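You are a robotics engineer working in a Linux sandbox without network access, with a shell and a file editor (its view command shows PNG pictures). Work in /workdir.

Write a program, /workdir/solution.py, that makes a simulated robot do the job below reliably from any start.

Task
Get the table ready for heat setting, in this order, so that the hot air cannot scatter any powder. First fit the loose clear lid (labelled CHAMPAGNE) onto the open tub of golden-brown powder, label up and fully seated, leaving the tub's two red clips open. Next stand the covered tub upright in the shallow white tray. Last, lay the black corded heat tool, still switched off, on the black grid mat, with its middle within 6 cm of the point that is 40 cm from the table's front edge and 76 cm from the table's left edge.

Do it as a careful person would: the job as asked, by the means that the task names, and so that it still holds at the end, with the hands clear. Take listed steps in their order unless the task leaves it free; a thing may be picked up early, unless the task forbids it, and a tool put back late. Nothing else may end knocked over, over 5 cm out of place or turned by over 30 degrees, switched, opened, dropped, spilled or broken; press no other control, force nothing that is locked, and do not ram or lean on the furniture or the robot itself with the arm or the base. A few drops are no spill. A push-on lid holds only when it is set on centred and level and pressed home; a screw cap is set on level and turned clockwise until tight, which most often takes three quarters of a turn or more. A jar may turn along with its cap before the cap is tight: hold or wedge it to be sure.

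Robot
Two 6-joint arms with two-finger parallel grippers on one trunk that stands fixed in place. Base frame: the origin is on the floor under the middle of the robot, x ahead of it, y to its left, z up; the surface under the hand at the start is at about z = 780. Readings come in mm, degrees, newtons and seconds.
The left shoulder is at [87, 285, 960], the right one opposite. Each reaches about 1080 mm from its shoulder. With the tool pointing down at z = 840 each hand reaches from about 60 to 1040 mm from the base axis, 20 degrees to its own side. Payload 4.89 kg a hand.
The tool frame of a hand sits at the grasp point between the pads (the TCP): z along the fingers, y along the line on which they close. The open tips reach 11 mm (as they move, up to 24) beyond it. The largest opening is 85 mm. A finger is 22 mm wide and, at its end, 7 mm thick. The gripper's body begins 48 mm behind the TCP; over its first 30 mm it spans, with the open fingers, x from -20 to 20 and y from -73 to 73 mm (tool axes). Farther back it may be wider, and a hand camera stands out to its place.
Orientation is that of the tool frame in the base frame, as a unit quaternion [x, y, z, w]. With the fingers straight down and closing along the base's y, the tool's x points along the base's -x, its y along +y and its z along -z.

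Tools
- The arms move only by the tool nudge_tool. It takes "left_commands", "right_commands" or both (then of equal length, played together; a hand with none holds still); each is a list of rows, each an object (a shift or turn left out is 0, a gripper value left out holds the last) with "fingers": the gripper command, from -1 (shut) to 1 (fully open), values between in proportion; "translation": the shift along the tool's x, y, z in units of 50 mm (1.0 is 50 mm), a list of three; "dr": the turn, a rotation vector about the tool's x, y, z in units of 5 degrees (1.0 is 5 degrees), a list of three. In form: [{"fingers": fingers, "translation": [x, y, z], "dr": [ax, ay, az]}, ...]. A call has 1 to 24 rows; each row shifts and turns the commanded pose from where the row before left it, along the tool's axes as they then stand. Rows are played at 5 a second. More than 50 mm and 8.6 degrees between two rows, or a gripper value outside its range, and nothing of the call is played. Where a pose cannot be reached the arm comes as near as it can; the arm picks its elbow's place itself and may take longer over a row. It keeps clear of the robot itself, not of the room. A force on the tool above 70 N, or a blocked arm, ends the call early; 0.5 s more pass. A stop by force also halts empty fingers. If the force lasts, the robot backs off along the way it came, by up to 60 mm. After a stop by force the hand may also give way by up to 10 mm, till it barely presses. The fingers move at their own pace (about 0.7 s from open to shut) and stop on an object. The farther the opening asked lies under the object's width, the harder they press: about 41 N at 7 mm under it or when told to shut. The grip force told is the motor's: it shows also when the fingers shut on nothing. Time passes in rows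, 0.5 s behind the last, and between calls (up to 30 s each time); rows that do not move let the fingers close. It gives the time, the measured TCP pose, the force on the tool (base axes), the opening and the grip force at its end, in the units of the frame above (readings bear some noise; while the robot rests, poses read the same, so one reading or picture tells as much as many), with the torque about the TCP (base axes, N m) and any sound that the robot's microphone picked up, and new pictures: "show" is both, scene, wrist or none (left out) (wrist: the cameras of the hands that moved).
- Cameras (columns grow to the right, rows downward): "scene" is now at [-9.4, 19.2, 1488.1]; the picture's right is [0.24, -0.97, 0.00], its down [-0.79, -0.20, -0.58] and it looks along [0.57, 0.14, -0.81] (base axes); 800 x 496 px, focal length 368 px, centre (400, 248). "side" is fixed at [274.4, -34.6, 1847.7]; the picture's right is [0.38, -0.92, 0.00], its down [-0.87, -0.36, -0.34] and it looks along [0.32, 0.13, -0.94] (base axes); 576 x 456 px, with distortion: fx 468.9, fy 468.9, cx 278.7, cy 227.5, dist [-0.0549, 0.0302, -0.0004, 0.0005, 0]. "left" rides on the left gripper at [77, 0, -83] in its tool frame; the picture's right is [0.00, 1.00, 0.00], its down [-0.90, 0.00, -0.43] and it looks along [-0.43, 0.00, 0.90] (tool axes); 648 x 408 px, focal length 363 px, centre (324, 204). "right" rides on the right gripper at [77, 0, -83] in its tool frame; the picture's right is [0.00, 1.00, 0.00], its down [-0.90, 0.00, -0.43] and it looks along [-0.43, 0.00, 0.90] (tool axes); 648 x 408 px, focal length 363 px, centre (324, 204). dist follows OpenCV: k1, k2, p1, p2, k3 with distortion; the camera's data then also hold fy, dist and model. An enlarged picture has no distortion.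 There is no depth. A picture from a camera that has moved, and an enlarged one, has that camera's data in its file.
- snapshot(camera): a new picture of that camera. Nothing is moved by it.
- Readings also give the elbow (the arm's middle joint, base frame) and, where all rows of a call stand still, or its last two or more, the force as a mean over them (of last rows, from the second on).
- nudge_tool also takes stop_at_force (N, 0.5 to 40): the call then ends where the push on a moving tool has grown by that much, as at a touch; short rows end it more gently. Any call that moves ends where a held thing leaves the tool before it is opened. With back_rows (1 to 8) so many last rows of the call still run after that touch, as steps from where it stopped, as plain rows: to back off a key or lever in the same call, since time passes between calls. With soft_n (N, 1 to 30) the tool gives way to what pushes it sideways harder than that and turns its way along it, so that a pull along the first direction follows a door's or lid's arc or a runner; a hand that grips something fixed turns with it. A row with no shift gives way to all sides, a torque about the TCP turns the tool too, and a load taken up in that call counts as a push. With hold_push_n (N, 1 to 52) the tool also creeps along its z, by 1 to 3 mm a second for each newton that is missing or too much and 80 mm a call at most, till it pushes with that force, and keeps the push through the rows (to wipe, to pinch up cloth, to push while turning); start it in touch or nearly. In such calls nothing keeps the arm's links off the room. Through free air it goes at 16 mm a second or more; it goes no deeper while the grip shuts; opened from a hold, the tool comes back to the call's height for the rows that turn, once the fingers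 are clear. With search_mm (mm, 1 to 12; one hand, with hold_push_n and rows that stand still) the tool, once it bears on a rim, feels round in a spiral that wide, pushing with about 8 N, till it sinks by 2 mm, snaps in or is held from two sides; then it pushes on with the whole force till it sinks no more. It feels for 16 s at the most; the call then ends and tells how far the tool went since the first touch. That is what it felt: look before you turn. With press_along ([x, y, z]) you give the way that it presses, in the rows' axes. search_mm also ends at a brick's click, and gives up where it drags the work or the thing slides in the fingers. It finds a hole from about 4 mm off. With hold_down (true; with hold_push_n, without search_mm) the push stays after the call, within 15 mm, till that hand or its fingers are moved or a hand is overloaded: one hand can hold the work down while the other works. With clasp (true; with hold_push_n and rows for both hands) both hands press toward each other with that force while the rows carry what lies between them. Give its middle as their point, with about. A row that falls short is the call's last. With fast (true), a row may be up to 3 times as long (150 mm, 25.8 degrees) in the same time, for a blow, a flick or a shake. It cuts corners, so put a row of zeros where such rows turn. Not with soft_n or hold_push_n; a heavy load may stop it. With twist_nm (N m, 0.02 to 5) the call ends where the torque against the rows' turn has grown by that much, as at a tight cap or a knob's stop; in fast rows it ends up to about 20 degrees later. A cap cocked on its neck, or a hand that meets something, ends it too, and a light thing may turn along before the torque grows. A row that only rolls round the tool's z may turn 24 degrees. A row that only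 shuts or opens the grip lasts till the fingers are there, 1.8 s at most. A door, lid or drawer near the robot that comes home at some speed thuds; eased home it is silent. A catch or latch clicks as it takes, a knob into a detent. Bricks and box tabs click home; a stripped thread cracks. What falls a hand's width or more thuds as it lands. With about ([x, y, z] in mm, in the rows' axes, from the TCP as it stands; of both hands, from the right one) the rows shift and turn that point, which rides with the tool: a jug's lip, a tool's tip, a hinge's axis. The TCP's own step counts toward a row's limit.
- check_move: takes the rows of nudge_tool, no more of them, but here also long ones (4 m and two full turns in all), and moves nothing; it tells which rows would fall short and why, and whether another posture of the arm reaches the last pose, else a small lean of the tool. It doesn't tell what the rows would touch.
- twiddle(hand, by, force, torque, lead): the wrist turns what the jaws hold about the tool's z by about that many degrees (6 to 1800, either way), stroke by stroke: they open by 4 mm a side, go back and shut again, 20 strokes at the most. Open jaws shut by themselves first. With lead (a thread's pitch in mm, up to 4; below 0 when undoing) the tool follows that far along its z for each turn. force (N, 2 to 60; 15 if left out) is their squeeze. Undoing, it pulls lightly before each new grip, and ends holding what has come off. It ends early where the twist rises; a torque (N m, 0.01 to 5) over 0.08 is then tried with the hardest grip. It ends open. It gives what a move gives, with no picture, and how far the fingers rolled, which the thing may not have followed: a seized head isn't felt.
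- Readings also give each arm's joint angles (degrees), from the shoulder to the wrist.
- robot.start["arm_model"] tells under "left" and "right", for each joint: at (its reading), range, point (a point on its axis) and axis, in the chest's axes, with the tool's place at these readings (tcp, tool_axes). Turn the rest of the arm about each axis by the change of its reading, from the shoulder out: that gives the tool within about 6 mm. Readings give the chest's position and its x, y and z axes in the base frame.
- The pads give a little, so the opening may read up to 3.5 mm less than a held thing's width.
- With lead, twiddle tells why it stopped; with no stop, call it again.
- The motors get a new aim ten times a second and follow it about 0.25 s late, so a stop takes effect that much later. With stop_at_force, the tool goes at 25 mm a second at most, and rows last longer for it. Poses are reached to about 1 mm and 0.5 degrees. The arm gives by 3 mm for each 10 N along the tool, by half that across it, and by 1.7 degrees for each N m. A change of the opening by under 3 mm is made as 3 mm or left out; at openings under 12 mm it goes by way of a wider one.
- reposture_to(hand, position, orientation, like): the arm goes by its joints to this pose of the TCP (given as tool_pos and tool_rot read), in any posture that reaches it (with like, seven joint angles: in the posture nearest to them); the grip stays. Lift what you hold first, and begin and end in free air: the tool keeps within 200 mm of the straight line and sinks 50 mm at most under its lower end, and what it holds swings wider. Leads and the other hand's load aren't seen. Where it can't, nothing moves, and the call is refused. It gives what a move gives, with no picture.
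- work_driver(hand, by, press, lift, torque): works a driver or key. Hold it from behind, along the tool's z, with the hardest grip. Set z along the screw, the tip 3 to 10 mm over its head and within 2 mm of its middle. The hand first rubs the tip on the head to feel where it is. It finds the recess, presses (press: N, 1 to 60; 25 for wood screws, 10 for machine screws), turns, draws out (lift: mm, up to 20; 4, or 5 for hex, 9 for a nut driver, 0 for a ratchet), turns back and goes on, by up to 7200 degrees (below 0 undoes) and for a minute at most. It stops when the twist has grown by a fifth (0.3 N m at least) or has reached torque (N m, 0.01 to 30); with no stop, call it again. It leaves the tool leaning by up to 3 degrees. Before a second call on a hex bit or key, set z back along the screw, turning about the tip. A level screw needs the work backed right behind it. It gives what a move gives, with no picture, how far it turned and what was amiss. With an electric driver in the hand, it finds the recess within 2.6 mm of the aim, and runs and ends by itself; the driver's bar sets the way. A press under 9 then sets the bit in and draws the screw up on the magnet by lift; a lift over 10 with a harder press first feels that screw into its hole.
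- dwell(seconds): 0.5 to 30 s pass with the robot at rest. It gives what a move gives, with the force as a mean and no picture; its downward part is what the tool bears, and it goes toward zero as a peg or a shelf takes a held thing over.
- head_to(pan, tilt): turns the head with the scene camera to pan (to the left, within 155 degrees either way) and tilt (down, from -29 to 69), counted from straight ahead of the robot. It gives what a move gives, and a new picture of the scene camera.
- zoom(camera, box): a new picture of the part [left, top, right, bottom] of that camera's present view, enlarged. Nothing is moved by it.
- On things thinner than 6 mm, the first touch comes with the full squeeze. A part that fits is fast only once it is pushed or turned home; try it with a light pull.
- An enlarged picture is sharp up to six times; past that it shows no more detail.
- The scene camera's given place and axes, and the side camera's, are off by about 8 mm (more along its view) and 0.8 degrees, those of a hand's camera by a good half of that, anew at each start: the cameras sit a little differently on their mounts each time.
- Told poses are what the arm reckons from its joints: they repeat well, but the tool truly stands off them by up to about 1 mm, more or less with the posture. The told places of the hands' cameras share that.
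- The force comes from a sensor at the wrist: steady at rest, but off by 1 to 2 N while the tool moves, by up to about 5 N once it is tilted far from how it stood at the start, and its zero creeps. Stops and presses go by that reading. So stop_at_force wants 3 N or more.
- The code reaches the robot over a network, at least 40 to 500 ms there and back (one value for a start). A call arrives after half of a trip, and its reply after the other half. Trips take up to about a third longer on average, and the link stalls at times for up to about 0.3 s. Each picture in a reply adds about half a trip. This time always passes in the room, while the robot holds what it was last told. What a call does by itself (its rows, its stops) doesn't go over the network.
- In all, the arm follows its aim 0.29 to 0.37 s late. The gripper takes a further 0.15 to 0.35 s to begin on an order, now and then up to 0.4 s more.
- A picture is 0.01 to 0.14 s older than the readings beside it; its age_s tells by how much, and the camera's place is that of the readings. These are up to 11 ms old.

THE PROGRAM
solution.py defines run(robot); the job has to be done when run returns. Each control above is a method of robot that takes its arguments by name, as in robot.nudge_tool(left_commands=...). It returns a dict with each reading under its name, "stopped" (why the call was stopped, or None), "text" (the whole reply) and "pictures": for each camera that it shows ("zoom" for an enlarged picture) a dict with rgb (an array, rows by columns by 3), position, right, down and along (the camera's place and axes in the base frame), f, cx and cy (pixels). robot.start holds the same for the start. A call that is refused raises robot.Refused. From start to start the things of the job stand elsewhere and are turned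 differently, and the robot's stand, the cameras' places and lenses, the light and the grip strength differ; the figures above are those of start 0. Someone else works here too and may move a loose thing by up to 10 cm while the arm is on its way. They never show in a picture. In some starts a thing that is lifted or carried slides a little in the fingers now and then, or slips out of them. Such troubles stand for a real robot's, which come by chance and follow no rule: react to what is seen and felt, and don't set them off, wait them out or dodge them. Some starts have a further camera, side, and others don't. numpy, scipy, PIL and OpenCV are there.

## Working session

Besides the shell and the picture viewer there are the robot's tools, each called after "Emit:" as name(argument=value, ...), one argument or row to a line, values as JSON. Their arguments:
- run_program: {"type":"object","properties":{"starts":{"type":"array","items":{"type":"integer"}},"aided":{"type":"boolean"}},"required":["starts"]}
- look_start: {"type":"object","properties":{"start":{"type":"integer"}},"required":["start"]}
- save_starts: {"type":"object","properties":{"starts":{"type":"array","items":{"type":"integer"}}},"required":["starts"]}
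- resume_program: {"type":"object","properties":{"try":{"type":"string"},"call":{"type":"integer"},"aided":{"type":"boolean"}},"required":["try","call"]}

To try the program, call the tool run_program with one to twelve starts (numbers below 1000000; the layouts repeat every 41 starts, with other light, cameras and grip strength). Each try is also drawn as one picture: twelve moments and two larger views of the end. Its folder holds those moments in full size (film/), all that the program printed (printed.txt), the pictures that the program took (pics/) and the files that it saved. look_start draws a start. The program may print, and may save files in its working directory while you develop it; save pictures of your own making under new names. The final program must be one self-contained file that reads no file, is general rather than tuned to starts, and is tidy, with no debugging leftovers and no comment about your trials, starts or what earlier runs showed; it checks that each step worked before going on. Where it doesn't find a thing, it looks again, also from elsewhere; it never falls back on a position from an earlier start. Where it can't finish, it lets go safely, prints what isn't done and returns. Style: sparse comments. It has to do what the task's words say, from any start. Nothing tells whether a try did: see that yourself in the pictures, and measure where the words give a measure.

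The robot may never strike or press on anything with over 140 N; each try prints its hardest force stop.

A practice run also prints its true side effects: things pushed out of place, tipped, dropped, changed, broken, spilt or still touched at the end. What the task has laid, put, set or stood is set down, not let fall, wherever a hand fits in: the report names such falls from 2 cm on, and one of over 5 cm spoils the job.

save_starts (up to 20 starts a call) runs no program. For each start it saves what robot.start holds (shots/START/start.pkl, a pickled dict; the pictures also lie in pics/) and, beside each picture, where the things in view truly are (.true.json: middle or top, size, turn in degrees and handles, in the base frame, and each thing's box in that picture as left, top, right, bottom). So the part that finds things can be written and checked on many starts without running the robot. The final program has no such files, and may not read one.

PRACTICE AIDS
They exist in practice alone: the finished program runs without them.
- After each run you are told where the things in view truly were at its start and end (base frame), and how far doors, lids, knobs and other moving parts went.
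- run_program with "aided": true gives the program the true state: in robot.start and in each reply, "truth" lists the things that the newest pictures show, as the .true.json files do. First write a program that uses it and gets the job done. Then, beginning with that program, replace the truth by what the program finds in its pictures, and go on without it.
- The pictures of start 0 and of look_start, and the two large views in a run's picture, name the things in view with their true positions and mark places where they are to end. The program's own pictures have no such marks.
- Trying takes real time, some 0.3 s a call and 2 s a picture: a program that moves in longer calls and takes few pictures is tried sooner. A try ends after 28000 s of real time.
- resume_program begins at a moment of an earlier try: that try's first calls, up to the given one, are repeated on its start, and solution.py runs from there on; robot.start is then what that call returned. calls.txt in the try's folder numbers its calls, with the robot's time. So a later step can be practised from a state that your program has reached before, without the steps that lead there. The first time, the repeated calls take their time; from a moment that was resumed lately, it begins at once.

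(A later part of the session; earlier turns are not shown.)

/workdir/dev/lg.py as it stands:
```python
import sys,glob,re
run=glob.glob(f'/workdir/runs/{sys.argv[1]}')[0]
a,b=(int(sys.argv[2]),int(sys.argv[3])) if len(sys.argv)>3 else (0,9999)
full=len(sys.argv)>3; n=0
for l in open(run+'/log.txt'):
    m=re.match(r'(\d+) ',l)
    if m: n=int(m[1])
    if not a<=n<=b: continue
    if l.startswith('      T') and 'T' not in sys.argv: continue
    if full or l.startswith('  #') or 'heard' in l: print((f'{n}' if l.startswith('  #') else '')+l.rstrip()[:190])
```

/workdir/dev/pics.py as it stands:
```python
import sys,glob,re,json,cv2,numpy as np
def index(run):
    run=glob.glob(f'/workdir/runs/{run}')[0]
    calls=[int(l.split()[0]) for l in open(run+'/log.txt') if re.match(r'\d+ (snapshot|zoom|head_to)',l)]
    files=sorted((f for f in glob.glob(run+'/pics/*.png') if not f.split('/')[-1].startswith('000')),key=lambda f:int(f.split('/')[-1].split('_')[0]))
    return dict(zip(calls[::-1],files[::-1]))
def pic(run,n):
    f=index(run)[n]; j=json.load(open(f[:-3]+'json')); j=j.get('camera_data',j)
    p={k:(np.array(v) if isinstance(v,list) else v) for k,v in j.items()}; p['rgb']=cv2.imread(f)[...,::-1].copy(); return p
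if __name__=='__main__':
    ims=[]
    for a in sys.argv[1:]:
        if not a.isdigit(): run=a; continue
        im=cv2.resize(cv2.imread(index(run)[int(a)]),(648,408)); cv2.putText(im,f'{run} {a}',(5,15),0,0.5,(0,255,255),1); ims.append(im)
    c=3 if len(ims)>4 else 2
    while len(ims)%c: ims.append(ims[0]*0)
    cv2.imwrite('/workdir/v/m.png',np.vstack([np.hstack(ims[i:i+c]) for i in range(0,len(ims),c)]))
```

Emit:
run_program(
  starts=[2081,2082,2083,34,35,2087,2089,2062,2072,2074,2057,2079],
)

```text
start 2081: the program ran to its end; ended at 339 s after 162 calls; force stops 0; side effects: none; picture: runs/019_start2081/film.png
truly, at the start (base frame, mm): champagne powder tub middle [924.0, 109.0, 807.0], turned -99.0 degrees; powder catch tray middle [393.0, 237.0, 791.0], turned -145.0 degrees; heat tool middle [740.0, -508.0, 805.0], turned -64.0 degrees; glass mat top [690.0, 245.0, 786.0], turned -90.0 degrees; fine brush middle [585.0, -360.0, 785.0], turned -88.0 degrees; powder spoon middle [600.0, -185.0, 787.0], turned 82.0 degrees; long acrylic block middle [785.0, -290.0, 789.0], turned -87.0 degrees; dandelion seed stamp middle [668.0, 406.0, 788.0], turned -90.0 degrees; birthday stamp middle [785.0, -290.0, 781.0], turned 93.0 degrees; clear ink lid middle [795.0, -185.0, 793.0], turned -86.0 degrees; big dandelion stamp middle [679.0, 419.0, 788.0], turned -90.0 degrees; clear ink pad middle [795.0, -185.0, 787.0], turned -86.0 degrees; second dandelion stamp middle [680.0, 438.0, 788.0], turned -90.0 degrees; puffball stamp middle [733.0, 432.0, 788.0], turned -90.0 degrees; heat tool switch middle [742.0, -511.0, 835.0], slid to 0.0 (shut 0.0, open 8.0); thank you stamp middle [650.0, 469.0, 788.0], turned -90.0 degrees
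truly, at the end (base frame, mm): champagne powder tub middle [392.0, 236.0, 805.0], turned -55.0 degrees; powder catch tray middle [393.0, 237.0, 791.0], turned -145.0 degrees; heat tool middle [698.0, 244.0, 811.0], turned -76.0 degrees; glass mat top [690.0, 245.0, 786.0], turned -90.0 degrees; kraft gift tag middle [610.0, 815.0, 780.0], its own corners [[585.0, 841.0, 780.0], [590.0, 771.0, 780.0], [636.0, 775.0, 780.0], [631.0, 844.0, 780.0]], 100% lying open; blank cream card middle [615.0, 700.0, 780.0], its own corners [[585.0, 747.0, 780.0], [579.0, 657.0, 780.0], [645.0, 653.0, 780.0], [651.0, 742.0, 780.0]], 100% lying open; white gift tag middle [610.0, 925.0, 780.0], its own corners [[590.0, 955.0, 780.0], [584.0, 885.0, 780.0], [629.0, 881.0, 780.0], [636.0, 951.0, 780.0]], 100% lying open; fine brush middle [585.0, -360.0, 785.0], turned -88.0 degrees; thanks wood stamp middle [705.0, 810.0, 793.0], turned -84.0 degrees; blank black card middle [615.0, 585.0, 780.0], its own corners [[580.0, 624.0, 780.0], [584.0, 542.0, 780.0], [650.0, 546.0, 780.0], [646.0, 628.0, 780.0]], 100% lying open; coral ink lid middle [720.0, 700.0, 793.0], turned -94.0 degrees; handmade wood stamp middle [710.0, 900.0, 793.0], turned -98.0 degrees; coral ink pad middle [720.0, 700.0, 787.0], turned -94.0 degrees
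truly, parts that move: heat tool switch slides from 0 (shut) to 8 (open) mm: 0 at the start, 0 to 0 on the way, 0 at the end; left clip turns from 0 (shut) to 95 (open) degrees: 62 at the start, 62 to 62 on the way, 62 at the end; right clip turns from 0 (shut) to 95 (open) degrees: 96 at the start, 96 to 96.1 on the way, 96.1 at the end; buttons tub left clip turns from 0 (shut) to 95 (open) degrees: -0 at the start, -0 to -0 on the way, -0 at the end; spare tub left clip turns from 0 (shut) to 95 (open) degrees: -0 at the start, -0 to -0 on the way, -0 at the end; buttons tub right clip turns from 0 (shut) to 95 (open) degrees: -0 at the start, -0 to -0 on the way, -0 at the end; spare tub right clip turns from 0 (shut) to 95 (open) degrees: -0 at the start, -0 to -0 on the way, -0 at the end; stamp cleaner spray trigger turns from 0 (shut) to 20 (open) degrees: -0 at the start, -0 to -0 on the way, -0 at the end
SETBACK fit_lid the tub slipped out of the hand
SETBACK lay_tool the heat tool slipped out of the hand
Done.

start 2082: the program ran to its end; ended at 221 s after 122 calls; force stops 0; side effects: none; picture: runs/019_start2082/film.png
truly, at the start (base frame, mm): champagne powder tub middle [967.0, 338.0, 808.0], turned 30.0 degrees; powder catch tray middle [454.0, 539.0, 791.0], turned -119.0 degrees; heat tool middle [526.0, -240.0, 805.0], turned 123.0 degrees; glass mat top [740.0, 245.0, 786.0], turned -90.0 degrees; heat tool switch middle [525.0, -238.0, 835.0], slid to 0.0 (shut 0.0, open 8.0); thank you stamp middle [700.0, 469.0, 788.0], turned -90.0 degrees; love stamp middle [718.0, 477.0, 788.0], turned -90.0 degrees; powder spoon middle [650.0, -185.0, 787.0], turned 82.0 degrees; hello stamp middle [739.0, 491.0, 788.0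], turned -90.0 degrees; second dandelion stamp middle [730.0, 438.0, 788.0], turned -90.0 degrees; dandelion seed stamp middle [718.0, 406.0, 788.0], turned -90.0 degrees; big dandelion stamp middle [729.0, 419.0, 788.0], turned -90.0 degrees; clear stamp sheet middle [758.0, 467.0, 786.0], turned -66.0 degrees; blank black card middle [665.0, 585.0, 780.0], its own corners [[630.0, 624.0, 780.0], [634.0, 542.0, 780.0], [700.0, 546.0, 780.0], [696.0, 628.0, 780.0]], 100% lying open; wish stamp middle [776.0, 501.0, 788.0], turned -90.0 degrees; puffball stamp middle [783.0, 432.0, 788.0], turned -90.0 degrees
truly, at the end (base frame, mm): champagne powder tub middle [452.0, 539.0, 805.0], turned 151.0 degrees; powder catch tray middle [454.0, 539.0, 791.0], turned -119.0 degrees; heat tool middle [736.0, 250.0, 811.0], turned -74.0 degrees; glass mat top [740.0, 245.0, 786.0], turned -90.0 degrees; right clip middle [406.0, 565.0, 814.0], turned to 96.0 degrees (shut 0.0, open 95.0); champagne tub lid middle [452.0, 539.0, 823.0], turned -29.0 degrees; left clip middle [497.0, 515.0, 820.0], turned to 65.0 degrees (shut 0.0, open 95.0); kraft gift tag middle [660.0, 815.0, 780.0], its own corners [[635.0, 841.0, 780.0], [640.0, 771.0, 780.0], [686.0, 775.0, 780.0], [681.0, 844.0, 780.0]], 100% lying open; blank cream card middle [665.0, 700.0, 780.0], its own corners [[635.0, 747.0, 780.0], [629.0, 657.0, 780.0], [695.0, 653.0, 780.0], [701.0, 742.0, 780.0]], 100% lying open; white gift tag middle [660.0, 925.0, 780.0], its own corners [[640.0, 955.0, 780.0], [634.0, 885.0, 780.0], [679.0, 881.0, 780.0], [686.0, 951.0, 780.0]], 100% lying open; fine brush middle [636.0, -360.0, 785.0], turned -90.0 degrees
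truly, parts that move: heat tool switch slides from 0 (shut) to 8 (open) mm: 0 at the start, 0 to 0 on the way, 0 at the end; left clip turns from 0 (shut) to 95 (open) degrees: 62 at the start, 62 to 65 on the way, 65 at the end; right clip turns from 0 (shut) to 95 (open) degrees: 96 at the start, 96 to 96 on the way, 96 at the end; buttons tub left clip turns from 0 (shut) to 95 (open) degrees: -0 at the start, -0 to -0 on the way, -0 at the end
Done.

start 2083: the program ran to its end; ended at 243 s after 127 calls; force stops 0; side effects: none; picture: runs/019_start2083/film.png
truly, at the start (base frame, mm): champagne powder tub middle [841.0, 340.0, 807.0], turned 116.0 degrees; powder catch tray middle [519.0, 425.0, 791.0], turned -167.0 degrees; heat tool middle [873.0, -397.0, 805.0], turned -166.0 degrees; glass mat top [790.0, 295.0, 786.0], turned -90.0 degrees; champagne tub lid middle [570.0, 50.0, 786.0], turned -65.0 degrees; powder spoon middle [700.0, -135.0, 787.0], turned 82.0 degrees; thank you stamp middle [750.0, 519.0, 788.0], turned -90.0 degrees; love stamp middle [768.0, 527.0, 788.0], turned -90.0 degrees; big dandelion stamp middle [779.0, 469.0, 788.0], turned -90.0 degrees; second dandelion stamp middle [780.0, 488.0, 788.0], turned -90.0 degrees; right clip middle [818.0, 387.0, 816.0], turned to 96.0 degrees (shut 0.0, open 95.0); blank black card middle [715.0, 635.0, 780.0], its own corners [[680.0, 674.0, 780.0], [684.0, 592.0, 780.0], [750.0, 596.0, 780.0], [746.0, 678.0, 780.0]], 100% lying open; clear stamp sheet middle [808.0, 517.0, 786.0], turned -66.0 degrees; wish stamp middle [826.0, 551.0, 788.0], turned -90.0 degrees; fine brush middle [685.0, -310.0, 785.0], turned -88.0 degrees; sage ink lid middle [820.0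, 635.0, 793.0], turned -85.0 degrees
truly, at the end (base frame, mm): champagne powder tub middle [519.0, 425.0, 805.0], turned 104.0 degrees; powder catch tray middle [519.0, 425.0, 791.0], turned -167.0 degrees; heat tool middle [795.0, 296.0, 811.0], turned -76.0 degrees; glass mat top [790.0, 295.0, 786.0], turned -90.0 degrees; right clip middle [506.0, 476.0, 814.0], turned to 96.0 degrees (shut 0.0, open 95.0); blank cream card middle [715.0, 750.0, 780.0], its own corners [[685.0, 797.0, 780.0], [679.0, 707.0, 780.0], [745.0, 703.0, 780.0], [751.0, 792.0, 780.0]], 100% lying open; kraft gift tag middle [710.0, 865.0, 780.0], its own corners [[685.0, 891.0, 780.0], [690.0, 821.0, 780.0], [736.0, 825.0, 780.0], [731.0, 894.0, 780.0]], 100% lying open
truly, parts that move: right clip turns from 0 (shut) to 95 (open) degrees: 96 at the start, 96 to 96 on the way, 96 at the end; left clip turns from 0 (shut) to 95 (open) degrees: 62 at the start, 62 to 62.5 on the way, 62.5 at the end; heat tool switch slides from 0 (shut) to 8 (open) mm: 0 at the start, 0 to 0 on the way, 0 at the end; stamp cleaner spray trigger turns from 0 (shut) to 20 (open) degrees: -0 at the start, -0 to -0 on the way, -0 at the end; spare tub left clip turns from 0 (shut) to 95 (open) degrees: -0 at the start, -0 to -0 on the way, -0 at the end; buttons tub left clip turns from 0 (shut) to 95 (open) degrees: -0 at the start, -0 to -0 on the way, -0 at the end
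Done.

start 34: the program ran to its end; ended at 239 s after 124 calls; force stops 0; side effects: none; picture: runs/019_start34/film.png
truly, at the start (base frame, mm): champagne powder tub middle [675.0, 333.0, 807.0], turned -136.0 degrees; powder catch tray middle [407.0, 435.0, 791.0], turned 33.0 degrees; heat tool middle [529.0, -428.0, 805.0], turned -96.0 degrees; glass mat top [690.0, 245.0, 786.0], turned -90.0 degrees; thank you stamp middle [650.0, 469.0, 788.0], turned -90.0 degrees; left clip middle [712.0, 368.0, 822.0], turned to 62.0 degrees (shut 0.0, open 95.0); love stamp middle [668.0, 477.0, 788.0], turned -90.0 degrees; second dandelion stamp middle [680.0, 438.0, 788.0], turned -90.0 degrees; big dandelion stamp middle [679.0, 419.0, 788.0], turned -90.0 degrees; champagne tub lid middle [470.0, 0.0, 786.0], turned -65.0 degrees; right clip middle [637.0, 297.0, 816.0], turned to 96.0 degrees (shut 0.0, open 95.0); clear stamp sheet middle [708.0, 467.0, 786.0], turned -66.0 degrees; powder spoon middle [600.0, -185.0, 787.0], turned 82.0 degrees; blank black card middle [615.0, 585.0, 780.0], its own corners [[580.0, 624.0, 780.0], [584.0, 542.0, 780.0], [650.0, 546.0, 780.0], [646.0, 628.0, 780.0]], 100% lying open; wish stamp middle [726.0, 501.0, 788.0], turned -90.0 degrees; sage ink lid middle [720.0, 585.0, 793.0], turned -85.0 degrees
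truly, at the end (base frame, mm): champagne powder tub middle [408.0, 435.0, 805.0], turned -57.0 degrees; powder catch tray middle [407.0, 435.0, 791.0], turned 33.0 degrees; heat tool middle [697.0, 245.0, 811.0], turned -75.0 degrees; glass mat top [690.0, 245.0, 786.0], turned -90.0 degrees; kraft gift tag middle [610.0, 815.0, 780.0], its own corners [[585.0, 841.0, 780.0], [590.0, 771.0, 780.0], [636.0, 775.0, 780.0], [631.0, 844.0, 780.0]], 100% lying open; blank cream card middle [615.0, 700.0, 780.0], its own corners [[585.0, 747.0, 780.0], [579.0, 657.0, 780.0], [645.0, 653.0, 780.0], [651.0, 742.0, 780.0]], 100% lying open; white gift tag middle [610.0, 925.0, 780.0], its own corners [[590.0, 955.0, 780.0], [584.0, 885.0, 780.0], [629.0, 881.0, 780.0], [636.0, 951.0, 780.0]], 100% lying open; fine brush middle [585.0, -360.0, 785.0], turned -88.0 degrees; thanks wood stamp middle [705.0, 810.0, 793.0], turned -84.0 degrees; left clip middle [380.0, 477.0, 820.0], turned to 64.8 degrees (shut 0.0, open 95.0); blank black card middle [615.0, 585.0, 780.0], its own corners [[580.0, 624.0, 780.0], [584.0, 542.0, 780.0], [650.0, 546.0, 780.0], [646.0, 628.0, 780.0]], 100% lying open; coral ink lid middle [720.0, 700.0, 793.0], turned -94.0 degrees; handmade wood stamp middle [710.0, 900.0, 793.0], turned -98.0 degrees; coral ink pad middle [720.0, 700.0, 787.0], turned -94.0 degrees
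truly, parts that move: left clip turns from 0 (shut) to 95 (open) degrees: 62 at the start, 62 to 64.8 on the way, 64.8 at the end; right clip turns from 0 (shut) to 95 (open) degrees: 96 at the start, 96 to 96 on the way, 96 at the end; heat tool switch slides from 0 (shut) to 8 (open) mm: 0 at the start, 0 to 0 on the way, 0 at the end; spare tub left clip turns from 0 (shut) to 95 (open) degrees: -0 at the start, -0 to -0 on the way, -0 at the end; buttons tub left clip turns from 0 (shut) to 95 (open) degrees: -0 at the start, -0 to -0 on the way, -0 at the end
Done.

start 35: the program ran to its end; ended at 234 s after 128 calls; force stops 0; side effects: none; picture: runs/019_start35/film.png
truly, at the start (base frame, mm): champagne powder tub middle [730.0, 373.0, 807.0], turned -58.0 degrees; powder catch tray middle [467.0, 384.0, 791.0], turned 81.0 degrees; heat tool middle [819.0, -439.0, 805.0], turned 99.0 degrees; glass mat top [740.0, 295.0, 786.0], turned -90.0 degrees; left clip middle [703.0, 416.0, 822.0], turned to 62.0 degrees (shut 0.0, open 95.0); thank you stamp middle [700.0, 519.0, 788.0], turned -90.0 degrees; powder spoon middle [650.0, -135.0, 787.0], turned 82.0 degrees; love stamp middle [718.0, 527.0, 788.0], turned -90.0 degrees; champagne tub lid middle [520.0, 50.0, 786.0], turned -65.0 degrees; blank black card middle [665.0, 635.0, 780.0], its own corners [[630.0, 674.0, 780.0], [634.0, 592.0, 780.0], [700.0, 596.0, 780.0], [696.0, 678.0, 780.0]], 100% lying open; hello stamp middle [739.0, 541.0, 788.0], turned -90.0 degrees; second dandelion stamp middle [730.0, 488.0, 788.0], turned -90.0 degrees; big dandelion stamp middle [729.0, 469.0, 788.0], turned -90.0 degrees; clear stamp sheet middle [758.0, 517.0, 786.0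], turned -66.0 degrees; wish stamp middle [776.0, 551.0, 788.0], turned -90.0 degrees; sage ink lid middle [770.0, 635.0, 793.0], turned -85.0 degrees
truly, at the end (base frame, mm): champagne powder tub middle [468.0, 381.0, 805.0], turned -10.0 degrees; powder catch tray middle [467.0, 384.0, 791.0], turned 81.0 degrees; heat tool middle [747.0, 296.0, 811.0], turned -75.0 degrees; glass mat top [740.0, 295.0, 786.0], turned -90.0 degrees; blank cream card middle [665.0, 750.0, 780.0], its own corners [[635.0, 797.0, 780.0], [629.0, 707.0, 780.0], [695.0, 703.0, 780.0], [701.0, 792.0, 780.0]], 100% lying open; kraft gift tag middle [660.0, 865.0, 780.0], its own corners [[635.0, 891.0, 780.0], [640.0, 821.0, 780.0], [686.0, 825.0, 780.0], [681.0, 894.0, 780.0]], 100% lying open; blank black card middle [665.0, 635.0, 780.0], its own corners [[630.0, 674.0, 780.0], [634.0, 592.0, 780.0], [700.0, 596.0, 780.0], [696.0, 678.0, 780.0]], 100% lying open; white gift tag middle [660.0, 975.0, 780.0], its own corners [[640.0, 1005.0, 780.0], [634.0, 935.0, 780.0], [679.0, 931.0, 780.0], [686.0, 1001.0, 780.0]], 100% lying open
truly, parts that move: left clip turns from 0 (shut) to 95 (open) degrees: 62 at the start, 62 to 62.1 on the way, 62.1 at the end; right clip turns from 0 (shut) to 95 (open) degrees: 96 at the start, 96 to 96 on the way, 96 at the end; heat tool switch slides from 0 (shut) to 8 (open) mm: 0 at the start, 0 to 0 on the way, 0 at the end; stamp cleaner spray trigger turns from 0 (shut) to 20 (open) degrees: -0 at the start, -0 to -0 on the way, -0 at the end; buttons tub left clip turns from 0 (shut) to 95 (open) degrees: -0 at the start, -0 to -0 on the way, -0 at the end
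Done.

start 2087: the program ran to its end; ended at 274 s after 149 calls; force stops 0; side effects: none; picture: runs/019_start2087/film.png
truly, at the start (base frame, mm): champagne powder tub middle [691.0, 181.0, 807.0], turned -78.0 degrees; powder catch tray middle [433.0, 454.0, 791.0], turned 59.0 degrees; heat tool middle [720.0, -419.0, 805.0], turned -79.0 degrees; glass mat top [740.0, 245.0, 786.0], turned -90.0 degrees; powder spoon middle [650.0, -185.0, 787.0], turned 82.0 degrees; left clip middle [680.0, 231.0, 822.0], turned to 62.0 degrees (shut 0.0, open 95.0); champagne tub lid middle [520.0, 0.0, 786.0], turned -65.0 degrees; right clip middle [702.0, 129.0, 816.0], turned to 96.0 degrees (shut 0.0, open 95.0); big dandelion stamp middle [729.0, 419.0, 788.0], turned -90.0 degrees; thank you stamp middle [700.0, 469.0, 788.0], turned -90.0 degrees; fine brush middle [635.0, -360.0, 785.0], turned -88.0 degrees; second dandelion stamp middle [730.0, 438.0, 788.0], turned -90.0 degrees; love stamp middle [718.0, 477.0, 788.0], turned -90.0 degrees; clear stamp sheet middle [758.0, 467.0, 786.0], turned -66.0 degrees; clear ink lid middle [845.0, -185.0, 793.0], turned -86.0 degrees; heat tool switch middle [721.0, -422.0, 835.0], slid to 0.0 (shut 0.0, open 8.0)
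truly, at the end (base frame, mm): champagne powder tub middle [433.0, 456.0, 805.0], turned -31.0 degrees; powder catch tray middle [433.0, 454.0, 791.0], turned 59.0 degrees; heat tool middle [742.0, 244.0, 811.0], turned -75.0 degrees; glass mat top [740.0, 245.0, 786.0], turned -90.0 degrees; kraft gift tag middle [660.0, 815.0, 780.0], its own corners [[635.0, 841.0, 780.0], [640.0, 771.0, 780.0], [686.0, 775.0, 780.0], [681.0, 844.0, 780.0]], 100% lying open; blank cream card middle [665.0, 700.0, 780.0], its own corners [[635.0, 747.0, 780.0], [629.0, 657.0, 780.0], [695.0, 653.0, 780.0], [701.0, 742.0, 780.0]], 100% lying open; left clip middle [390.0, 482.0, 820.0], turned to 63.3 degrees (shut 0.0, open 95.0); white gift tag middle [660.0, 925.0, 780.0], its own corners [[640.0, 955.0, 780.0], [634.0, 885.0, 780.0], [679.0, 881.0, 780.0], [686.0, 951.0, 780.0]], 100% lying open; fine brush middle [635.0, -360.0, 785.0], turned -88.0 degrees; champagne tub lid middle [433.0, 456.0, 823.0], turned -31.0 degrees
truly, parts that move: left clip turns from 0 (shut) to 95 (open) degrees: 62 at the start, 62 to 63.3 on the way, 63.3 at the end; right clip turns from 0 (shut) to 95 (open) degrees: 96 at the start, 96 to 96 on the way, 96 at the end; heat tool switch slides from 0 (shut) to 8 (open) mm: 0 at the start, 0 to 0 on the way, 0 at the end; stamp cleaner spray trigger turns from 0 (shut) to 20 (open) degrees: -0 at the start, -0 to -0 on the way, -0 at the end; spare tub left clip turns from 0 (shut) to 95 (open) degrees: -0 at the start, -0 to -0 on the way, -0 at the end; buttons tub left clip turns from 0 (shut) to 95 (open) degrees: -0 at the start, -0 to -0 on the way, -0 at the end
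SETBACK stand_tub the tray is not where it was
Done.

start 2089: the program ran to its end; ended at 430 s after 257 calls; force stops 0; side effects: none; picture: runs/019_start2089/film.png
truly, at the start (base frame, mm): champagne powder tub middle [1051.0, 235.0, 807.0], turned -177.0 degrees; powder catch tray middle [548.0, 209.0, 791.0], turned 71.0 degrees; heat tool middle [810.0, -413.0, 805.0], turned 92.0 degrees; glass mat top [790.0, 195.0, 786.0], turned -90.0 degrees; champagne tub lid middle [570.0, -50.0, 786.0], turned -65.0 degrees; dandelion seed stamp middle [768.0, 356.0, 788.0], turned -90.0 degrees; powder spoon middle [700.0, -235.0, 787.0], turned 82.0 degrees; big dandelion stamp middle [779.0, 369.0, 788.0], turned -90.0 degrees; thank you stamp middle [750.0, 419.0, 788.0], turned -90.0 degrees; second dandelion stamp middle [780.0, 388.0, 788.0], turned -90.0 degrees; clear stamp sheet middle [808.0, 417.0, 786.0], turned -66.0 degrees; flower mug sticker middle [892.0, 318.0, 788.0], turned -90.0 degrees; blank black card middle [715.0, 535.0, 780.0], its own corners [[680.0, 574.0, 780.0], [684.0, 492.0, 780.0], [750.0, 496.0, 780.0], [746.0, 578.0, 780.0]], 100% lying open; floral paper panel middle [919.0, 333.0, 787.0], its own corners [[847.0, 374.0, 786.0], [859.0, 275.0, 786.0], [991.0, 291.0, 787.0], [980.0, 390.0, 787.0]], 100% lying open; green dandelion panel middle [921.0, 331.0, 787.0], its own corners [[861.0, 365.0, 787.0], [867.0, 288.0, 787.0], [981.0, 297.0, 787.0], [975.0, 374.0, 787.0]], 100% lying open; sage ink lid middle [820.0, 535.0, 793.0], turned -85.0 degrees
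truly, at the end (base frame, mm): champagne powder tub middle [503.0, 149.0, 805.0], turned 161.0 degrees; powder catch tray middle [501.0, 149.0, 791.0], turned 70.0 degrees; heat tool middle [786.0, 182.0, 811.0], turned -71.0 degrees; glass mat top [790.0, 195.0, 786.0], turned -90.0 degrees; fine brush middle [685.0, -410.0, 785.0], turned -88.0 degrees; kraft gift tag middle [710.0, 765.0, 780.0], its own corners [[685.0, 791.0, 780.0], [690.0, 721.0, 780.0], [736.0, 725.0, 780.0], [731.0, 794.0, 780.0]], 100% lying open; white gift tag middle [710.0, 875.0, 780.0], its own corners [[690.0, 905.0, 780.0], [684.0, 835.0, 780.0], [729.0, 831.0, 780.0], [736.0, 901.0, 780.0]], 100% lying open
truly, parts that move: heat tool switch slides from 0 (shut) to 8 (open) mm: 0 at the start, 0 to 0 on the way, 0 at the end; right clip turns from 0 (shut) to 95 (open) degrees: 96 at the start, 96 to 96 on the way, 96 at the end; left clip turns from 0 (shut) to 95 (open) degrees: 62 at the start, 62 to 64.2 on the way, 64.2 at the end; buttons tub left clip turns from 0 (shut) to 95 (open) degrees: -0 at the start, -0 to -0 on the way, -0 at the end; stamp cleaner spray trigger turns from 0 (shut) to 20 (open) degrees: -0 at the start, -0 to -0 on the way, -0 at the end
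SETBACK fit_lid the lid slipped out of the hand
SETBACK fit_lid the lid slipped out of the hand
SETBACK fit_lid the lid slipped out of the hand
Done.

start 2062: the program ran to its end; ended at 228 s after 109 calls; force stops 0; side effects: none; picture: runs/019_start2062/film.png
truly, at the start (base frame, mm): champagne powder tub middle [623.0, 140.0, 807.0], turned -138.0 degrees; powder catch tray middle [416.0, 443.0, 791.0], turned -139.0 degrees; heat tool middle [456.0, -170.0, 805.0], turned 81.0 degrees; glass mat top [690.0, 295.0, 786.0], turned -90.0 degrees; heat tool switch middle [457.0, -167.0, 835.0], slid to 0.0 (shut 0.0, open 8.0); powder spoon middle [600.0, -135.0, 787.0], turned 82.0 degrees; right clip middle [584.0, 105.0, 816.0], turned to 96.0 degrees (shut 0.0, open 95.0); champagne tub lid middle [470.0, 50.0, 786.0], turned -65.0 degrees; thank you stamp middle [650.0, 519.0, 788.0], turned -90.0 degrees; love stamp middle [668.0, 527.0, 788.0], turned -90.0 degrees; hello stamp middle [689.0, 541.0, 788.0], turned -90.0 degrees; blank black card middle [615.0, 635.0, 780.0], its own corners [[580.0, 674.0, 780.0], [584.0, 592.0, 780.0], [650.0, 596.0, 780.0], [646.0, 678.0, 780.0]], 100% lying open; second dandelion stamp middle [680.0, 488.0, 788.0], turned -90.0 degrees; big dandelion stamp middle [679.0, 469.0, 788.0], turned -90.0 degrees; clear stamp sheet middle [708.0, 517.0, 786.0], turned -66.0 degrees; wish stamp middle [726.0, 551.0, 788.0], turned -90.0 degrees
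truly, at the end (base frame, mm): champagne powder tub middle [417.0, 445.0, 805.0], turned -49.0 degrees; powder catch tray middle [416.0, 443.0, 791.0], turned -139.0 degrees; heat tool middle [699.0, 297.0, 811.0], turned -74.0 degrees; glass mat top [690.0, 295.0, 786.0], turned -90.0 degrees; blank cream card middle [615.0, 750.0, 780.0], its own corners [[585.0, 797.0, 780.0], [579.0, 707.0, 780.0], [645.0, 703.0, 780.0], [651.0, 792.0, 780.0]], 100% lying open; kraft gift tag middle [610.0, 865.0, 780.0], its own corners [[585.0, 891.0, 780.0], [590.0, 821.0, 780.0], [636.0, 825.0, 780.0], [631.0, 894.0, 780.0]], 100% lying open; blank black card middle [615.0, 635.0, 780.0], its own corners [[580.0, 674.0, 780.0], [584.0, 592.0, 780.0], [650.0, 596.0, 780.0], [646.0, 678.0, 780.0]], 100% lying open; left clip middle [383.0, 484.0, 820.0], turned to 64.3 degrees (shut 0.0, open 95.0); thanks wood stamp middle [705.0, 860.0, 793.0], turned -84.0 degrees; coral ink lid middle [720.0, 750.0, 793.0], turned -94.0 degrees; coral ink pad middle [720.0, 750.0, 787.0], turned -94.0 degrees; champagne tub lid middle [417.0, 445.0, 823.0], turned -49.0 degrees; fine brush middle [585.0, -310.0, 785.0], turned -88.0 degrees
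truly, parts that move: heat tool switch slides from 0 (shut) to 8 (open) mm: 0 at the start, 0 to 0 on the way, 0 at the end; right clip turns from 0 (shut) to 95 (open) degrees: 96 at the start, 96 to 96 on the way, 96 at the end; left clip turns from 0 (shut) to 95 (open) degrees: 62 at the start, 62 to 64.3 on the way, 64.3 at the end
Done.

start 2072: the program ran to its end; ended at 310 s after 165 calls; force stops 0; side effects: none; picture: runs/019_start2072/film.png
truly, at the start (base frame, mm): champagne powder tub middle [927.0, -117.0, 807.0], turned 77.0 degrees; powder catch tray middle [548.0, 169.0, 791.0], turned -8.0 degrees; heat tool middle [775.0, -351.0, 805.0], turned -82.0 degrees; glass mat top [790.0, 195.0, 786.0], turned -90.0 degrees; powder spoon middle [700.0, -235.0, 787.0], turned 82.0 degrees; champagne tub lid middle [570.0, -50.0, 786.0], turned -65.0 degrees; heat tool switch middle [775.0, -354.0, 835.0], slid to 0.0 (shut 0.0, open 8.0); fine brush middle [685.0, -410.0, 785.0], turned -88.0 degrees; big dandelion stamp middle [779.0, 369.0, 788.0], turned -90.0 degrees; thank you stamp middle [750.0, 419.0, 788.0], turned -90.0 degrees; second dandelion stamp middle [780.0, 388.0, 788.0], turned -90.0 degrees; clear stamp sheet middle [808.0, 417.0, 786.0], turned -66.0 degrees; blank black card middle [715.0, 535.0, 780.0], its own corners [[680.0, 574.0, 780.0], [684.0, 492.0, 780.0], [750.0, 496.0, 780.0], [746.0, 578.0, 780.0]], 100% lying open
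truly, at the end (base frame, mm): champagne powder tub middle [547.0, 170.0, 805.0], turned 82.0 degrees; powder catch tray middle [548.0, 169.0, 791.0], turned -8.0 degrees; heat tool middle [791.0, 188.0, 811.0], turned -75.0 degrees; glass mat top [790.0, 195.0, 786.0], turned -90.0 degrees; fine brush middle [685.0, -410.0, 785.0], turned -88.0 degrees; kraft gift tag middle [710.0, 765.0, 780.0], its own corners [[685.0, 791.0, 780.0], [690.0, 721.0, 780.0], [736.0, 725.0, 780.0], [731.0, 794.0, 780.0]], 100% lying open; white gift tag middle [710.0, 875.0, 780.0], its own corners [[690.0, 905.0, 780.0], [684.0, 835.0, 780.0], [729.0, 831.0, 780.0], [736.0, 901.0, 780.0]], 100% lying open
truly, parts that move: heat tool switch slides from 0 (shut) to 8 (open) mm: 0 at the start, 0 to 0 on the way, 0 at the end; left clip turns from 0 (shut) to 95 (open) degrees: 62 at the start, 62 to 62 on the way, 62 at the end; right clip turns from 0 (shut) to 95 (open) degrees: 96 at the start, 96 to 96.1 on the way, 96.1 at the end; spare tub left clip turns from 0 (shut) to 95 (open) degrees: -0 at the start, -0 to -0 on the way, -0 at the end; buttons tub left clip turns from 0 (shut) to 95 (open) degrees: -0 at the start, -0 to -0 on the way, -0 at the end; stamp cleaner spray trigger turns from 0 (shut) to 20 (open) degrees: -0 at the start, -0 to -0 on the way, -0 at the end
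SETBACK fit_lid the tub slipped out of the hand
Done.

start 2074: the program ran to its end; ended at 238 s after 126 calls; force stops 0; side effects: none; picture: runs/019_start2074/film.png
truly, at the start (base frame, mm): champagne powder tub middle [699.0, 293.0, 807.0], turned -25.0 degrees; powder catch tray middle [371.0, 358.0, 791.0], turned 117.0 degrees; heat tool middle [742.0, -564.0, 805.0], turned -10.0 degrees; glass mat top [690.0, 195.0, 786.0], turned -90.0 degrees; left clip middle [653.0, 314.0, 822.0], turned to 62.0 degrees (shut 0.0, open 95.0); right clip middle [747.0, 271.0, 816.0], turned to 96.0 degrees (shut 0.0, open 95.0); big dandelion stamp middle [679.0, 369.0, 788.0], turned -90.0 degrees; champagne tub lid middle [470.0, -50.0, 786.0], turned -65.0 degrees; thank you stamp middle [650.0, 419.0, 788.0], turned -90.0 degrees; powder spoon middle [600.0, -235.0, 787.0], turned 82.0 degrees; second dandelion stamp middle [680.0, 388.0, 788.0], turned -90.0 degrees; love stamp middle [668.0, 427.0, 788.0], turned -90.0 degrees; clear stamp sheet middle [708.0, 417.0, 786.0], turned -66.0 degrees; wish stamp middle [726.0, 451.0, 788.0], turned -90.0 degrees; flower mug sticker middle [792.0, 318.0, 788.0], turned -90.0 degrees; blank black card middle [615.0, 535.0, 780.0], its own corners [[580.0, 574.0, 780.0], [584.0, 492.0, 780.0], [650.0, 496.0, 780.0], [646.0, 578.0, 780.0]], 100% lying open
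truly, at the end (base frame, mm): champagne powder tub middle [368.0, 359.0, 805.0], turned -153.0 degrees; powder catch tray middle [371.0, 358.0, 791.0], turned 117.0 degrees; heat tool middle [695.0, 195.0, 811.0], turned -76.0 degrees; glass mat top [690.0, 195.0, 786.0], turned -90.0 degrees; kraft gift tag middle [610.0, 765.0, 780.0], its own corners [[585.0, 791.0, 780.0], [590.0, 721.0, 780.0], [636.0, 725.0, 780.0], [631.0, 795.0, 780.0]], 100% lying open; fine brush middle [585.0, -410.0, 785.0], turned -88.0 degrees; white gift tag middle [610.0, 875.0, 780.0], its own corners [[590.0, 905.0, 780.0], [583.0, 835.0, 780.0], [629.0, 831.0, 780.0], [635.0, 901.0, 780.0]], 100% lying open; blank cream card middle [615.0, 650.0, 780.0], its own corners [[585.0, 697.0, 780.0], [579.0, 607.0, 780.0], [645.0, 603.0, 780.0], [651.0, 693.0, 780.0]], 100% lying open; thanks wood stamp middle [705.0, 760.0, 793.0], turned -84.0 degrees; handmade wood stamp middle [710.0, 850.0, 793.0], turned -98.0 degrees; coral ink lid middle [720.0, 650.0, 793.0], turned -94.0 degrees
truly, parts that move: left clip turns from 0 (shut) to 95 (open) degrees: 62 at the start, 62 to 66 on the way, 66 at the end; right clip turns from 0 (shut) to 95 (open) degrees: 96 at the start, 96 to 96 on the way, 96 at the end; heat tool switch slides from 0 (shut) to 8 (open) mm: 0 at the start, 0 to 0 on the way, 0 at the end; stamp cleaner spray trigger turns from 0 (shut) to 20 (open) degrees: -0 at the start, -0 to -0 on the way, -0 at the end; spare tub left clip turns from 0 (shut) to 95 (open) degrees: -0 at the start, -0 to -0 on the way, -0 at the end; buttons tub left clip turns from 0 (shut) to 95 (open) degrees: -0 at the start, -0 to -0 on the way, -0 at the end
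Done.

start 2057: the program ran to its end; ended at 315 s after 140 calls; force stops 0; side effects: none; picture: runs/019_start2057/film.png
truly, at the start (base frame, mm): champagne powder tub middle [937.0, 183.0, 807.0], turned 72.0 degrees; powder catch tray middle [377.0, 203.0, 791.0], turned -63.0 degrees; heat tool middle [779.0, -522.0, 805.0], turned -127.0 degrees; glass mat top [690.0, 195.0, 786.0], turned -90.0 degrees; powder spoon middle [600.0, -235.0, 787.0], turned 82.0 degrees; big dandelion stamp middle [679.0, 369.0, 788.0], turned -90.0 degrees; second dandelion stamp middle [680.0, 388.0, 788.0], turned -90.0 degrees; thank you stamp middle [650.0, 419.0, 788.0], turned -90.0 degrees; love stamp middle [668.0, 427.0, 788.0], turned -90.0 degrees; clear stamp sheet middle [708.0, 417.0, 786.0], turned -66.0 degrees; flower mug sticker middle [792.0, 318.0, 788.0], turned -90.0 degrees; hello stamp middle [689.0, 441.0, 788.0], turned -90.0 degrees; fine brush middle [585.0, -410.0, 785.0], turned -88.0 degrees; clear ink lid middle [795.0, -235.0, 793.0], turned -86.0 degrees; champagne tub lid middle [470.0, -50.0, 786.0], turned -65.0 degrees; clear ink pad middle [795.0, -235.0, 787.0], turned -86.0 degrees
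truly, at the end (base frame, mm): champagne powder tub middle [377.0, 206.0, 805.0], turned 27.0 degrees; powder catch tray middle [377.0, 203.0, 791.0], turned -63.0 degrees; heat tool middle [694.0, 200.0, 811.0], turned -77.0 degrees; glass mat top [690.0, 195.0, 786.0], turned -90.0 degrees; kraft gift tag middle [610.0, 765.0, 780.0], its own corners [[585.0, 791.0, 780.0], [590.0, 721.0, 780.0], [636.0, 725.0, 780.0], [631.0, 794.0, 780.0]], 100% lying open; fine brush middle [585.0, -410.0, 785.0], turned -88.0 degrees; white gift tag middle [610.0, 875.0, 780.0], its own corners [[590.0, 905.0, 780.0], [584.0, 835.0, 780.0], [629.0, 831.0, 780.0], [636.0, 901.0, 780.0]], 100% lying open; blank cream card middle [615.0, 650.0, 780.0], its own corners [[585.0, 697.0, 780.0], [579.0, 607.0, 780.0], [645.0, 603.0, 780.0], [651.0, 692.0, 780.0]], 100% lying open; thanks wood stamp middle [705.0, 760.0, 793.0], turned -84.0 degrees; handmade wood stamp middle [710.0, 850.0, 793.0], turned -98.0 degrees; coral ink lid middle [720.0, 650.0, 793.0], turned -94.0 degrees
truly, parts that move: heat tool switch slides from 0 (shut) to 8 (open) mm: 0 at the start, 0 to 0 on the way, 0 at the end; left clip turns from 0 (shut) to 95 (open) degrees: 62 at the start, 62 to 62.4 on the way, 62.4 at the end; right clip turns from 0 (shut) to 95 (open) degrees: 96 at the start, 96 to 96 on the way, 96 at the end; buttons tub left clip turns from 0 (shut) to 95 (open) degrees: -0 at the start, -0 to -0 on the way, -0 at the end; stamp cleaner spray trigger turns from 0 (shut) to 20 (open) degrees: -0 at the start, -0 to -0 on the way, -0 at the end
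Done.

start 2079: the program ran to its end; ended at 250 s after 142 calls; force stops 0; side effects: none; picture: runs/019_start2079/film.png
truly, at the start (base frame, mm): champagne powder tub middle [1054.0, 267.0, 807.0], turned -37.0 degrees; powder catch tray middle [537.0, 463.0, 791.0], turned -16.0 degrees; heat tool middle [533.0, -345.0, 805.0], turned 179.0 degrees; glass mat top [790.0, 245.0, 786.0], turned -90.0 degrees; powder spoon middle [700.0, -185.0, 787.0], turned 82.0 degrees; heat tool switch middle [530.0, -345.0, 835.0], slid to 0.0 (shut 0.0, open 8.0); fine brush middle [685.0, -360.0, 786.0], turned -87.0 degrees; champagne tub lid middle [570.0, 0.0, 786.0], turned -65.0 degrees; clear ink lid middle [895.0, -185.0, 793.0], turned -86.0 degrees; clear ink pad middle [895.0, -185.0, 787.0], turned -86.0 degrees; long acrylic block middle [885.0, -290.0, 789.0], turned -87.0 degrees; heat tool cord middle [748.0, -446.0, 792.0]; birthday stamp middle [885.0, -290.0, 781.0], turned 93.0 degrees; thank you stamp middle [750.0, 469.0, 788.0], turned -90.0 degrees; big dandelion stamp middle [779.0, 419.0, 788.0], turned -90.0 degrees; love stamp middle [768.0, 477.0, 788.0], turned -90.0 degrees
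truly, at the end (base frame, mm): champagne powder tub middle [538.0, 464.0, 805.0], turned -106.0 degrees; powder catch tray middle [537.0, 463.0, 791.0], turned -16.0 degrees; heat tool middle [789.0, 238.0, 811.0], turned -76.0 degrees; glass mat top [790.0, 245.0, 786.0], turned -90.0 degrees; left clip middle [552.0, 513.0, 820.0], turned to 62.3 degrees (shut 0.0, open 95.0); kraft gift tag middle [710.0, 815.0, 780.0], its own corners [[685.0, 841.0, 780.0], [690.0, 771.0, 780.0], [736.0, 775.0, 780.0], [731.0, 844.0, 780.0]], 100% lying open; champagne tub lid middle [538.0, 464.0, 823.0], turned -105.0 degrees; blank cream card middle [715.0, 700.0, 780.0], its own corners [[685.0, 747.0, 780.0], [679.0, 657.0, 780.0], [745.0, 653.0, 780.0], [751.0, 742.0, 780.0]], 100% lying open
truly, parts that move: heat tool switch slides from 0 (shut) to 8 (open) mm: 0 at the start, 0 to 0 on the way, 0 at the end; left clip turns from 0 (shut) to 95 (open) degrees: 62 at the start, 62 to 62.3 on the way, 62.3 at the end; right clip turns from 0 (shut) to 95 (open) degrees: 96 at the start, 96 to 96 on the way, 96 at the end; buttons tub left clip turns from 0 (shut) to 95 (open) degrees: -0 at the start, -0 to -0 on the way, -0 at the end; spare tub left clip turns from 0 (shut) to 95 (open) degrees: -0 at the start, -0 to -0 on the way, -0 at the end
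Done.
```

```bash
cd /workdir && python3 dev/lg.py 019_start2089 | cut -c1-140 | grep -v "# off\|# hover\|# press\|heard\|# clips\|# edge\|# gains\|heat tool\|# laid" | sed -E 's/ 0.00 0.00\)/)/g'; python3 dev/lg.py 019_start2087 | grep tray | cut -c1-140
```

```text
8  # candidate lid [549.4 -37.9 790. ] ([549.4 -37.9 790. ] 25.50 0.85)
9  # candidate tub [1012.5  241.4  820. ] ([1016.7  241.9  820. ] 93.50 0.94)
10  # candidate tray [529.4 216.3 795. ] ([529.4 216.3 795. ] 70.50 0.85)
13  # goal [785.7 179.4 786. ] [385. 939. 780.] [ 386. -169.  780.]
16  # spot ([553.4 -36.8 812. ] 28.00 0.96) ([565.9 -41.3 790.6] 24.87 0.62)
21  # calibrate [([562.2 -53.7 790. ] 24.88 0.84), ([576.3 -47.2 790.2] 24.80 0.82)]
24  # lid ([569.7 -50.9 791.6] 24.93 0.85)
28  # spot ([556.4 -46.7 812. ] 28.00 0.96) ([569.3 -48.2 792.7] 24.81 0.68)
30  # inspect tub [1016.7  241.9  820. ] ([1045.7  236.8  820. ] 92.00 0.96)
30  # pinch left [1039.5  285.6  845.4] 2.00 25
33  # still there tub ([1048.8  232.9  820. ] 90.00 0.95) ([1045.7  236.8  820. ] 92.00 0.96)
36  # detour [923.  312.8 868.7]
44  # inspect tub [785.7 179.4 820. ] ([788.7 180.4 820. ] 90.00 0.97)
47  # rim ([788.8 177.4 827.3] -89.40 0.88)
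51  # spot ([556.3 -47.6 812. ] 28.00 0.96) ([569.3 -48.4 792.8] 24.73 0.74)
54  # lid ([569.8 -51.1 791.7] 24.93 0.86)
64  # SETBACK fit_lid the lid slipped out of the hand
69  # spot ([690.9  99.9 812. ] 11.50 0.96) ([698.3  96.4 797.9] 8.93 0.80)
72  # lid ([697.7  93.8 797.4] 9.12 0.84)
86  # inspect tub [788.7 180.4 820. ] ([789.7 180.4 820. ] 89.00 0.97)
89  # rim ([788.6 177.5 827.1] -89.51 0.91)
93  # spot ([577.3 -60.5 812. ] 7.50 0.85) ([571.9 -54.7 793.4] 8.45 0.35)
94  # spot ([511.9  74.1 812. ] 41.00 0.79) ([521.3  85.3 807. ] 50.08 0.15 -41.08 -36.56)
97  # spot ([555.2 -46.2 812. ] 12.00 0.96) ([569.8 -48.3 793.1] 8.86 0.79)
100  # lid ([570.1 -51.  791.8] 8.93 0.85)
112  # SETBACK fit_lid the lid slipped out of the hand
116  # spot ([777.6 167.3 812. ] 110.50 0.94) ([772.9 163.3 826.6] 106.18 0.68 4.50 -17.96)
118  # lid ([770.4 159.6 836.2] -74.42 0.73 -2.31 7.48)
135  # inspect tub [789.7 180.4 820. ] ([786.7 179.4 820. ] 90.00 0.97)
138  # rim ([788.1 177.3 827.2] -89.95 0.87)
142  # spot ([553.3 -41.3 812. ] 108.50 0.96) ([568.3 -49.8 793. ] 105.31 0.80)
145  # lid ([568.8 -52.2 791.2] -74.33 0.75)
153  # SETBACK fit_lid the lid slipped out of the hand
158  # spot ([681.3  68.7 812. ] 105.50 0.92) ([683.6  61.7 794.5] 103.36 0.59)
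160  # inspect tub [786.7 179.4 820. ] ([789.7 180.3 820. ] 88.00 0.96)
163  # rim ([788.3 177.1 827.1] -89.91 0.91)
167  # spot ([682.5  65.6 812. ] 103.00 0.92) ([683.8  62.  794.8] 103.49 0.63)
170  # lid ([682.2  60.6 797.1] -76.36 0.69)
181  # held ([786.4 176.1 891.3] -89.73 0.81 -0.42 0.34) [787.7 176.7 897.3] [-89.8  -0.3   0. ]
184  # touch 0 0 [ 0.2 -0.1  1.6]
191  # lid ([789.8 177.5 828.4] -89.91 0.73)
194  # spot ([790.7 176.4 812. ] 91.00 0.96) ([791.5 179.2 830.2] 89.98 0.88)
196  # inspect tray [529.4 216.3 795. ] ([502.6 151.6 795. ] 69.50 0.85)
198  # inspect tray [502.6 151.6 795. ] ([502.8 149.4 795. ] 70.50 0.85)
200  # lid ([789.7 177.6 828.5] -89.81 0.72)
211  # still there tray ([501.7 152.  801. ] -110.50 0.84) ([502.8 149.4 795. ] -109.50 0.85 -0.00 -0.00)
213  # floor [502.1 148.7 832.6]
218  # spot ([503.3 149.4 812. ] 73.50 0.97) ([503.8 150.2 829. ] 70.49 0.81)
218  # tray around ([502.5 149.6 795. ] 70.50 0.64)
220  # lid ([501.6 148.2 827.9] -109.29 0.83)
257  # real time 722.91
10  # candidate tray [407.7 463.8 795. ] ([407.7 463.8 795. ] 60.00 0.83 0.00 0.00)
66  # inspect tray [407.7 463.8 795. ] ([431.4 454.8 795. ] 59.00 0.85 0.00 0.00)
80  # still there tray ([439.6 468.5 801. ] 60.00 0.67 0.00 0.00) ([431.4 454.8 795. ] 59.00 0.85 0.00 0.00)
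80  # SETBACK stand_tub the tray is not where it was
90  # inspect tray [431.4 454.8 795. ] ([432.7 455.1 795. ] 59.00 0.85 0.00 0.00)
103  # still there tray ([430.9 450.1 801. ] 59.50 0.77 0.00 0.00) ([432.7 455.1 795. ] 59.00 0.85 0.00 0.00)
110  # tray around ([430.7 455.1 795. ] 59.00 0.73 0.00 0.00)
```

```bash
cd /workdir && python3 dev/pics.py 019_start2089 15 27 50 68 92 115; python3 dev/lg.py 019_start2089 104 113 | cut -c1-120
```

```text
104 L t176.2 [570.4, -50.9, 796.6] F[-0.1, -0.2, 0.2] o85.2 g0.0 4.0
105 L t177.6 [570.4, -50.9, 796.7] F[-0.5, -0.4, 1.8] o78.5 g25.6
106 snapshot {'camera': 'left'}
107 L t179.5 [570.3, -50.9, 821.0] F[0.5, 0.6, -0.8] o78.5 g26.1
108 snapshot {'camera': 'left'}
108  # clips 0 0
109 L t180.6 [570.3, -50.8, 830.7] F[0.6, 0.5, -0.3] o78.5 g26.0
110 L t183.0 [691.5, 76.7, 830.5] F[0.5, 0.4, -0.2] o78.0 g25.7
111 L t184.4 [691.3, 76.5, 861.8] F[0.4, 0.6, 0.3] o78.0 g26.2
112 L t188.2 [779.9, 169.3, 894.0] F[0.1, 0.2, -0.4] o68.4 g0.0  ['stopped in row 16 (left hand): the held thing left th
112  # SETBACK fit_lid the lid slipped out of the hand
113 L t189.6 [779.9, 169.5, 894.3] F[0.2, 0.5, -0.3] o85.2 g0.2
```

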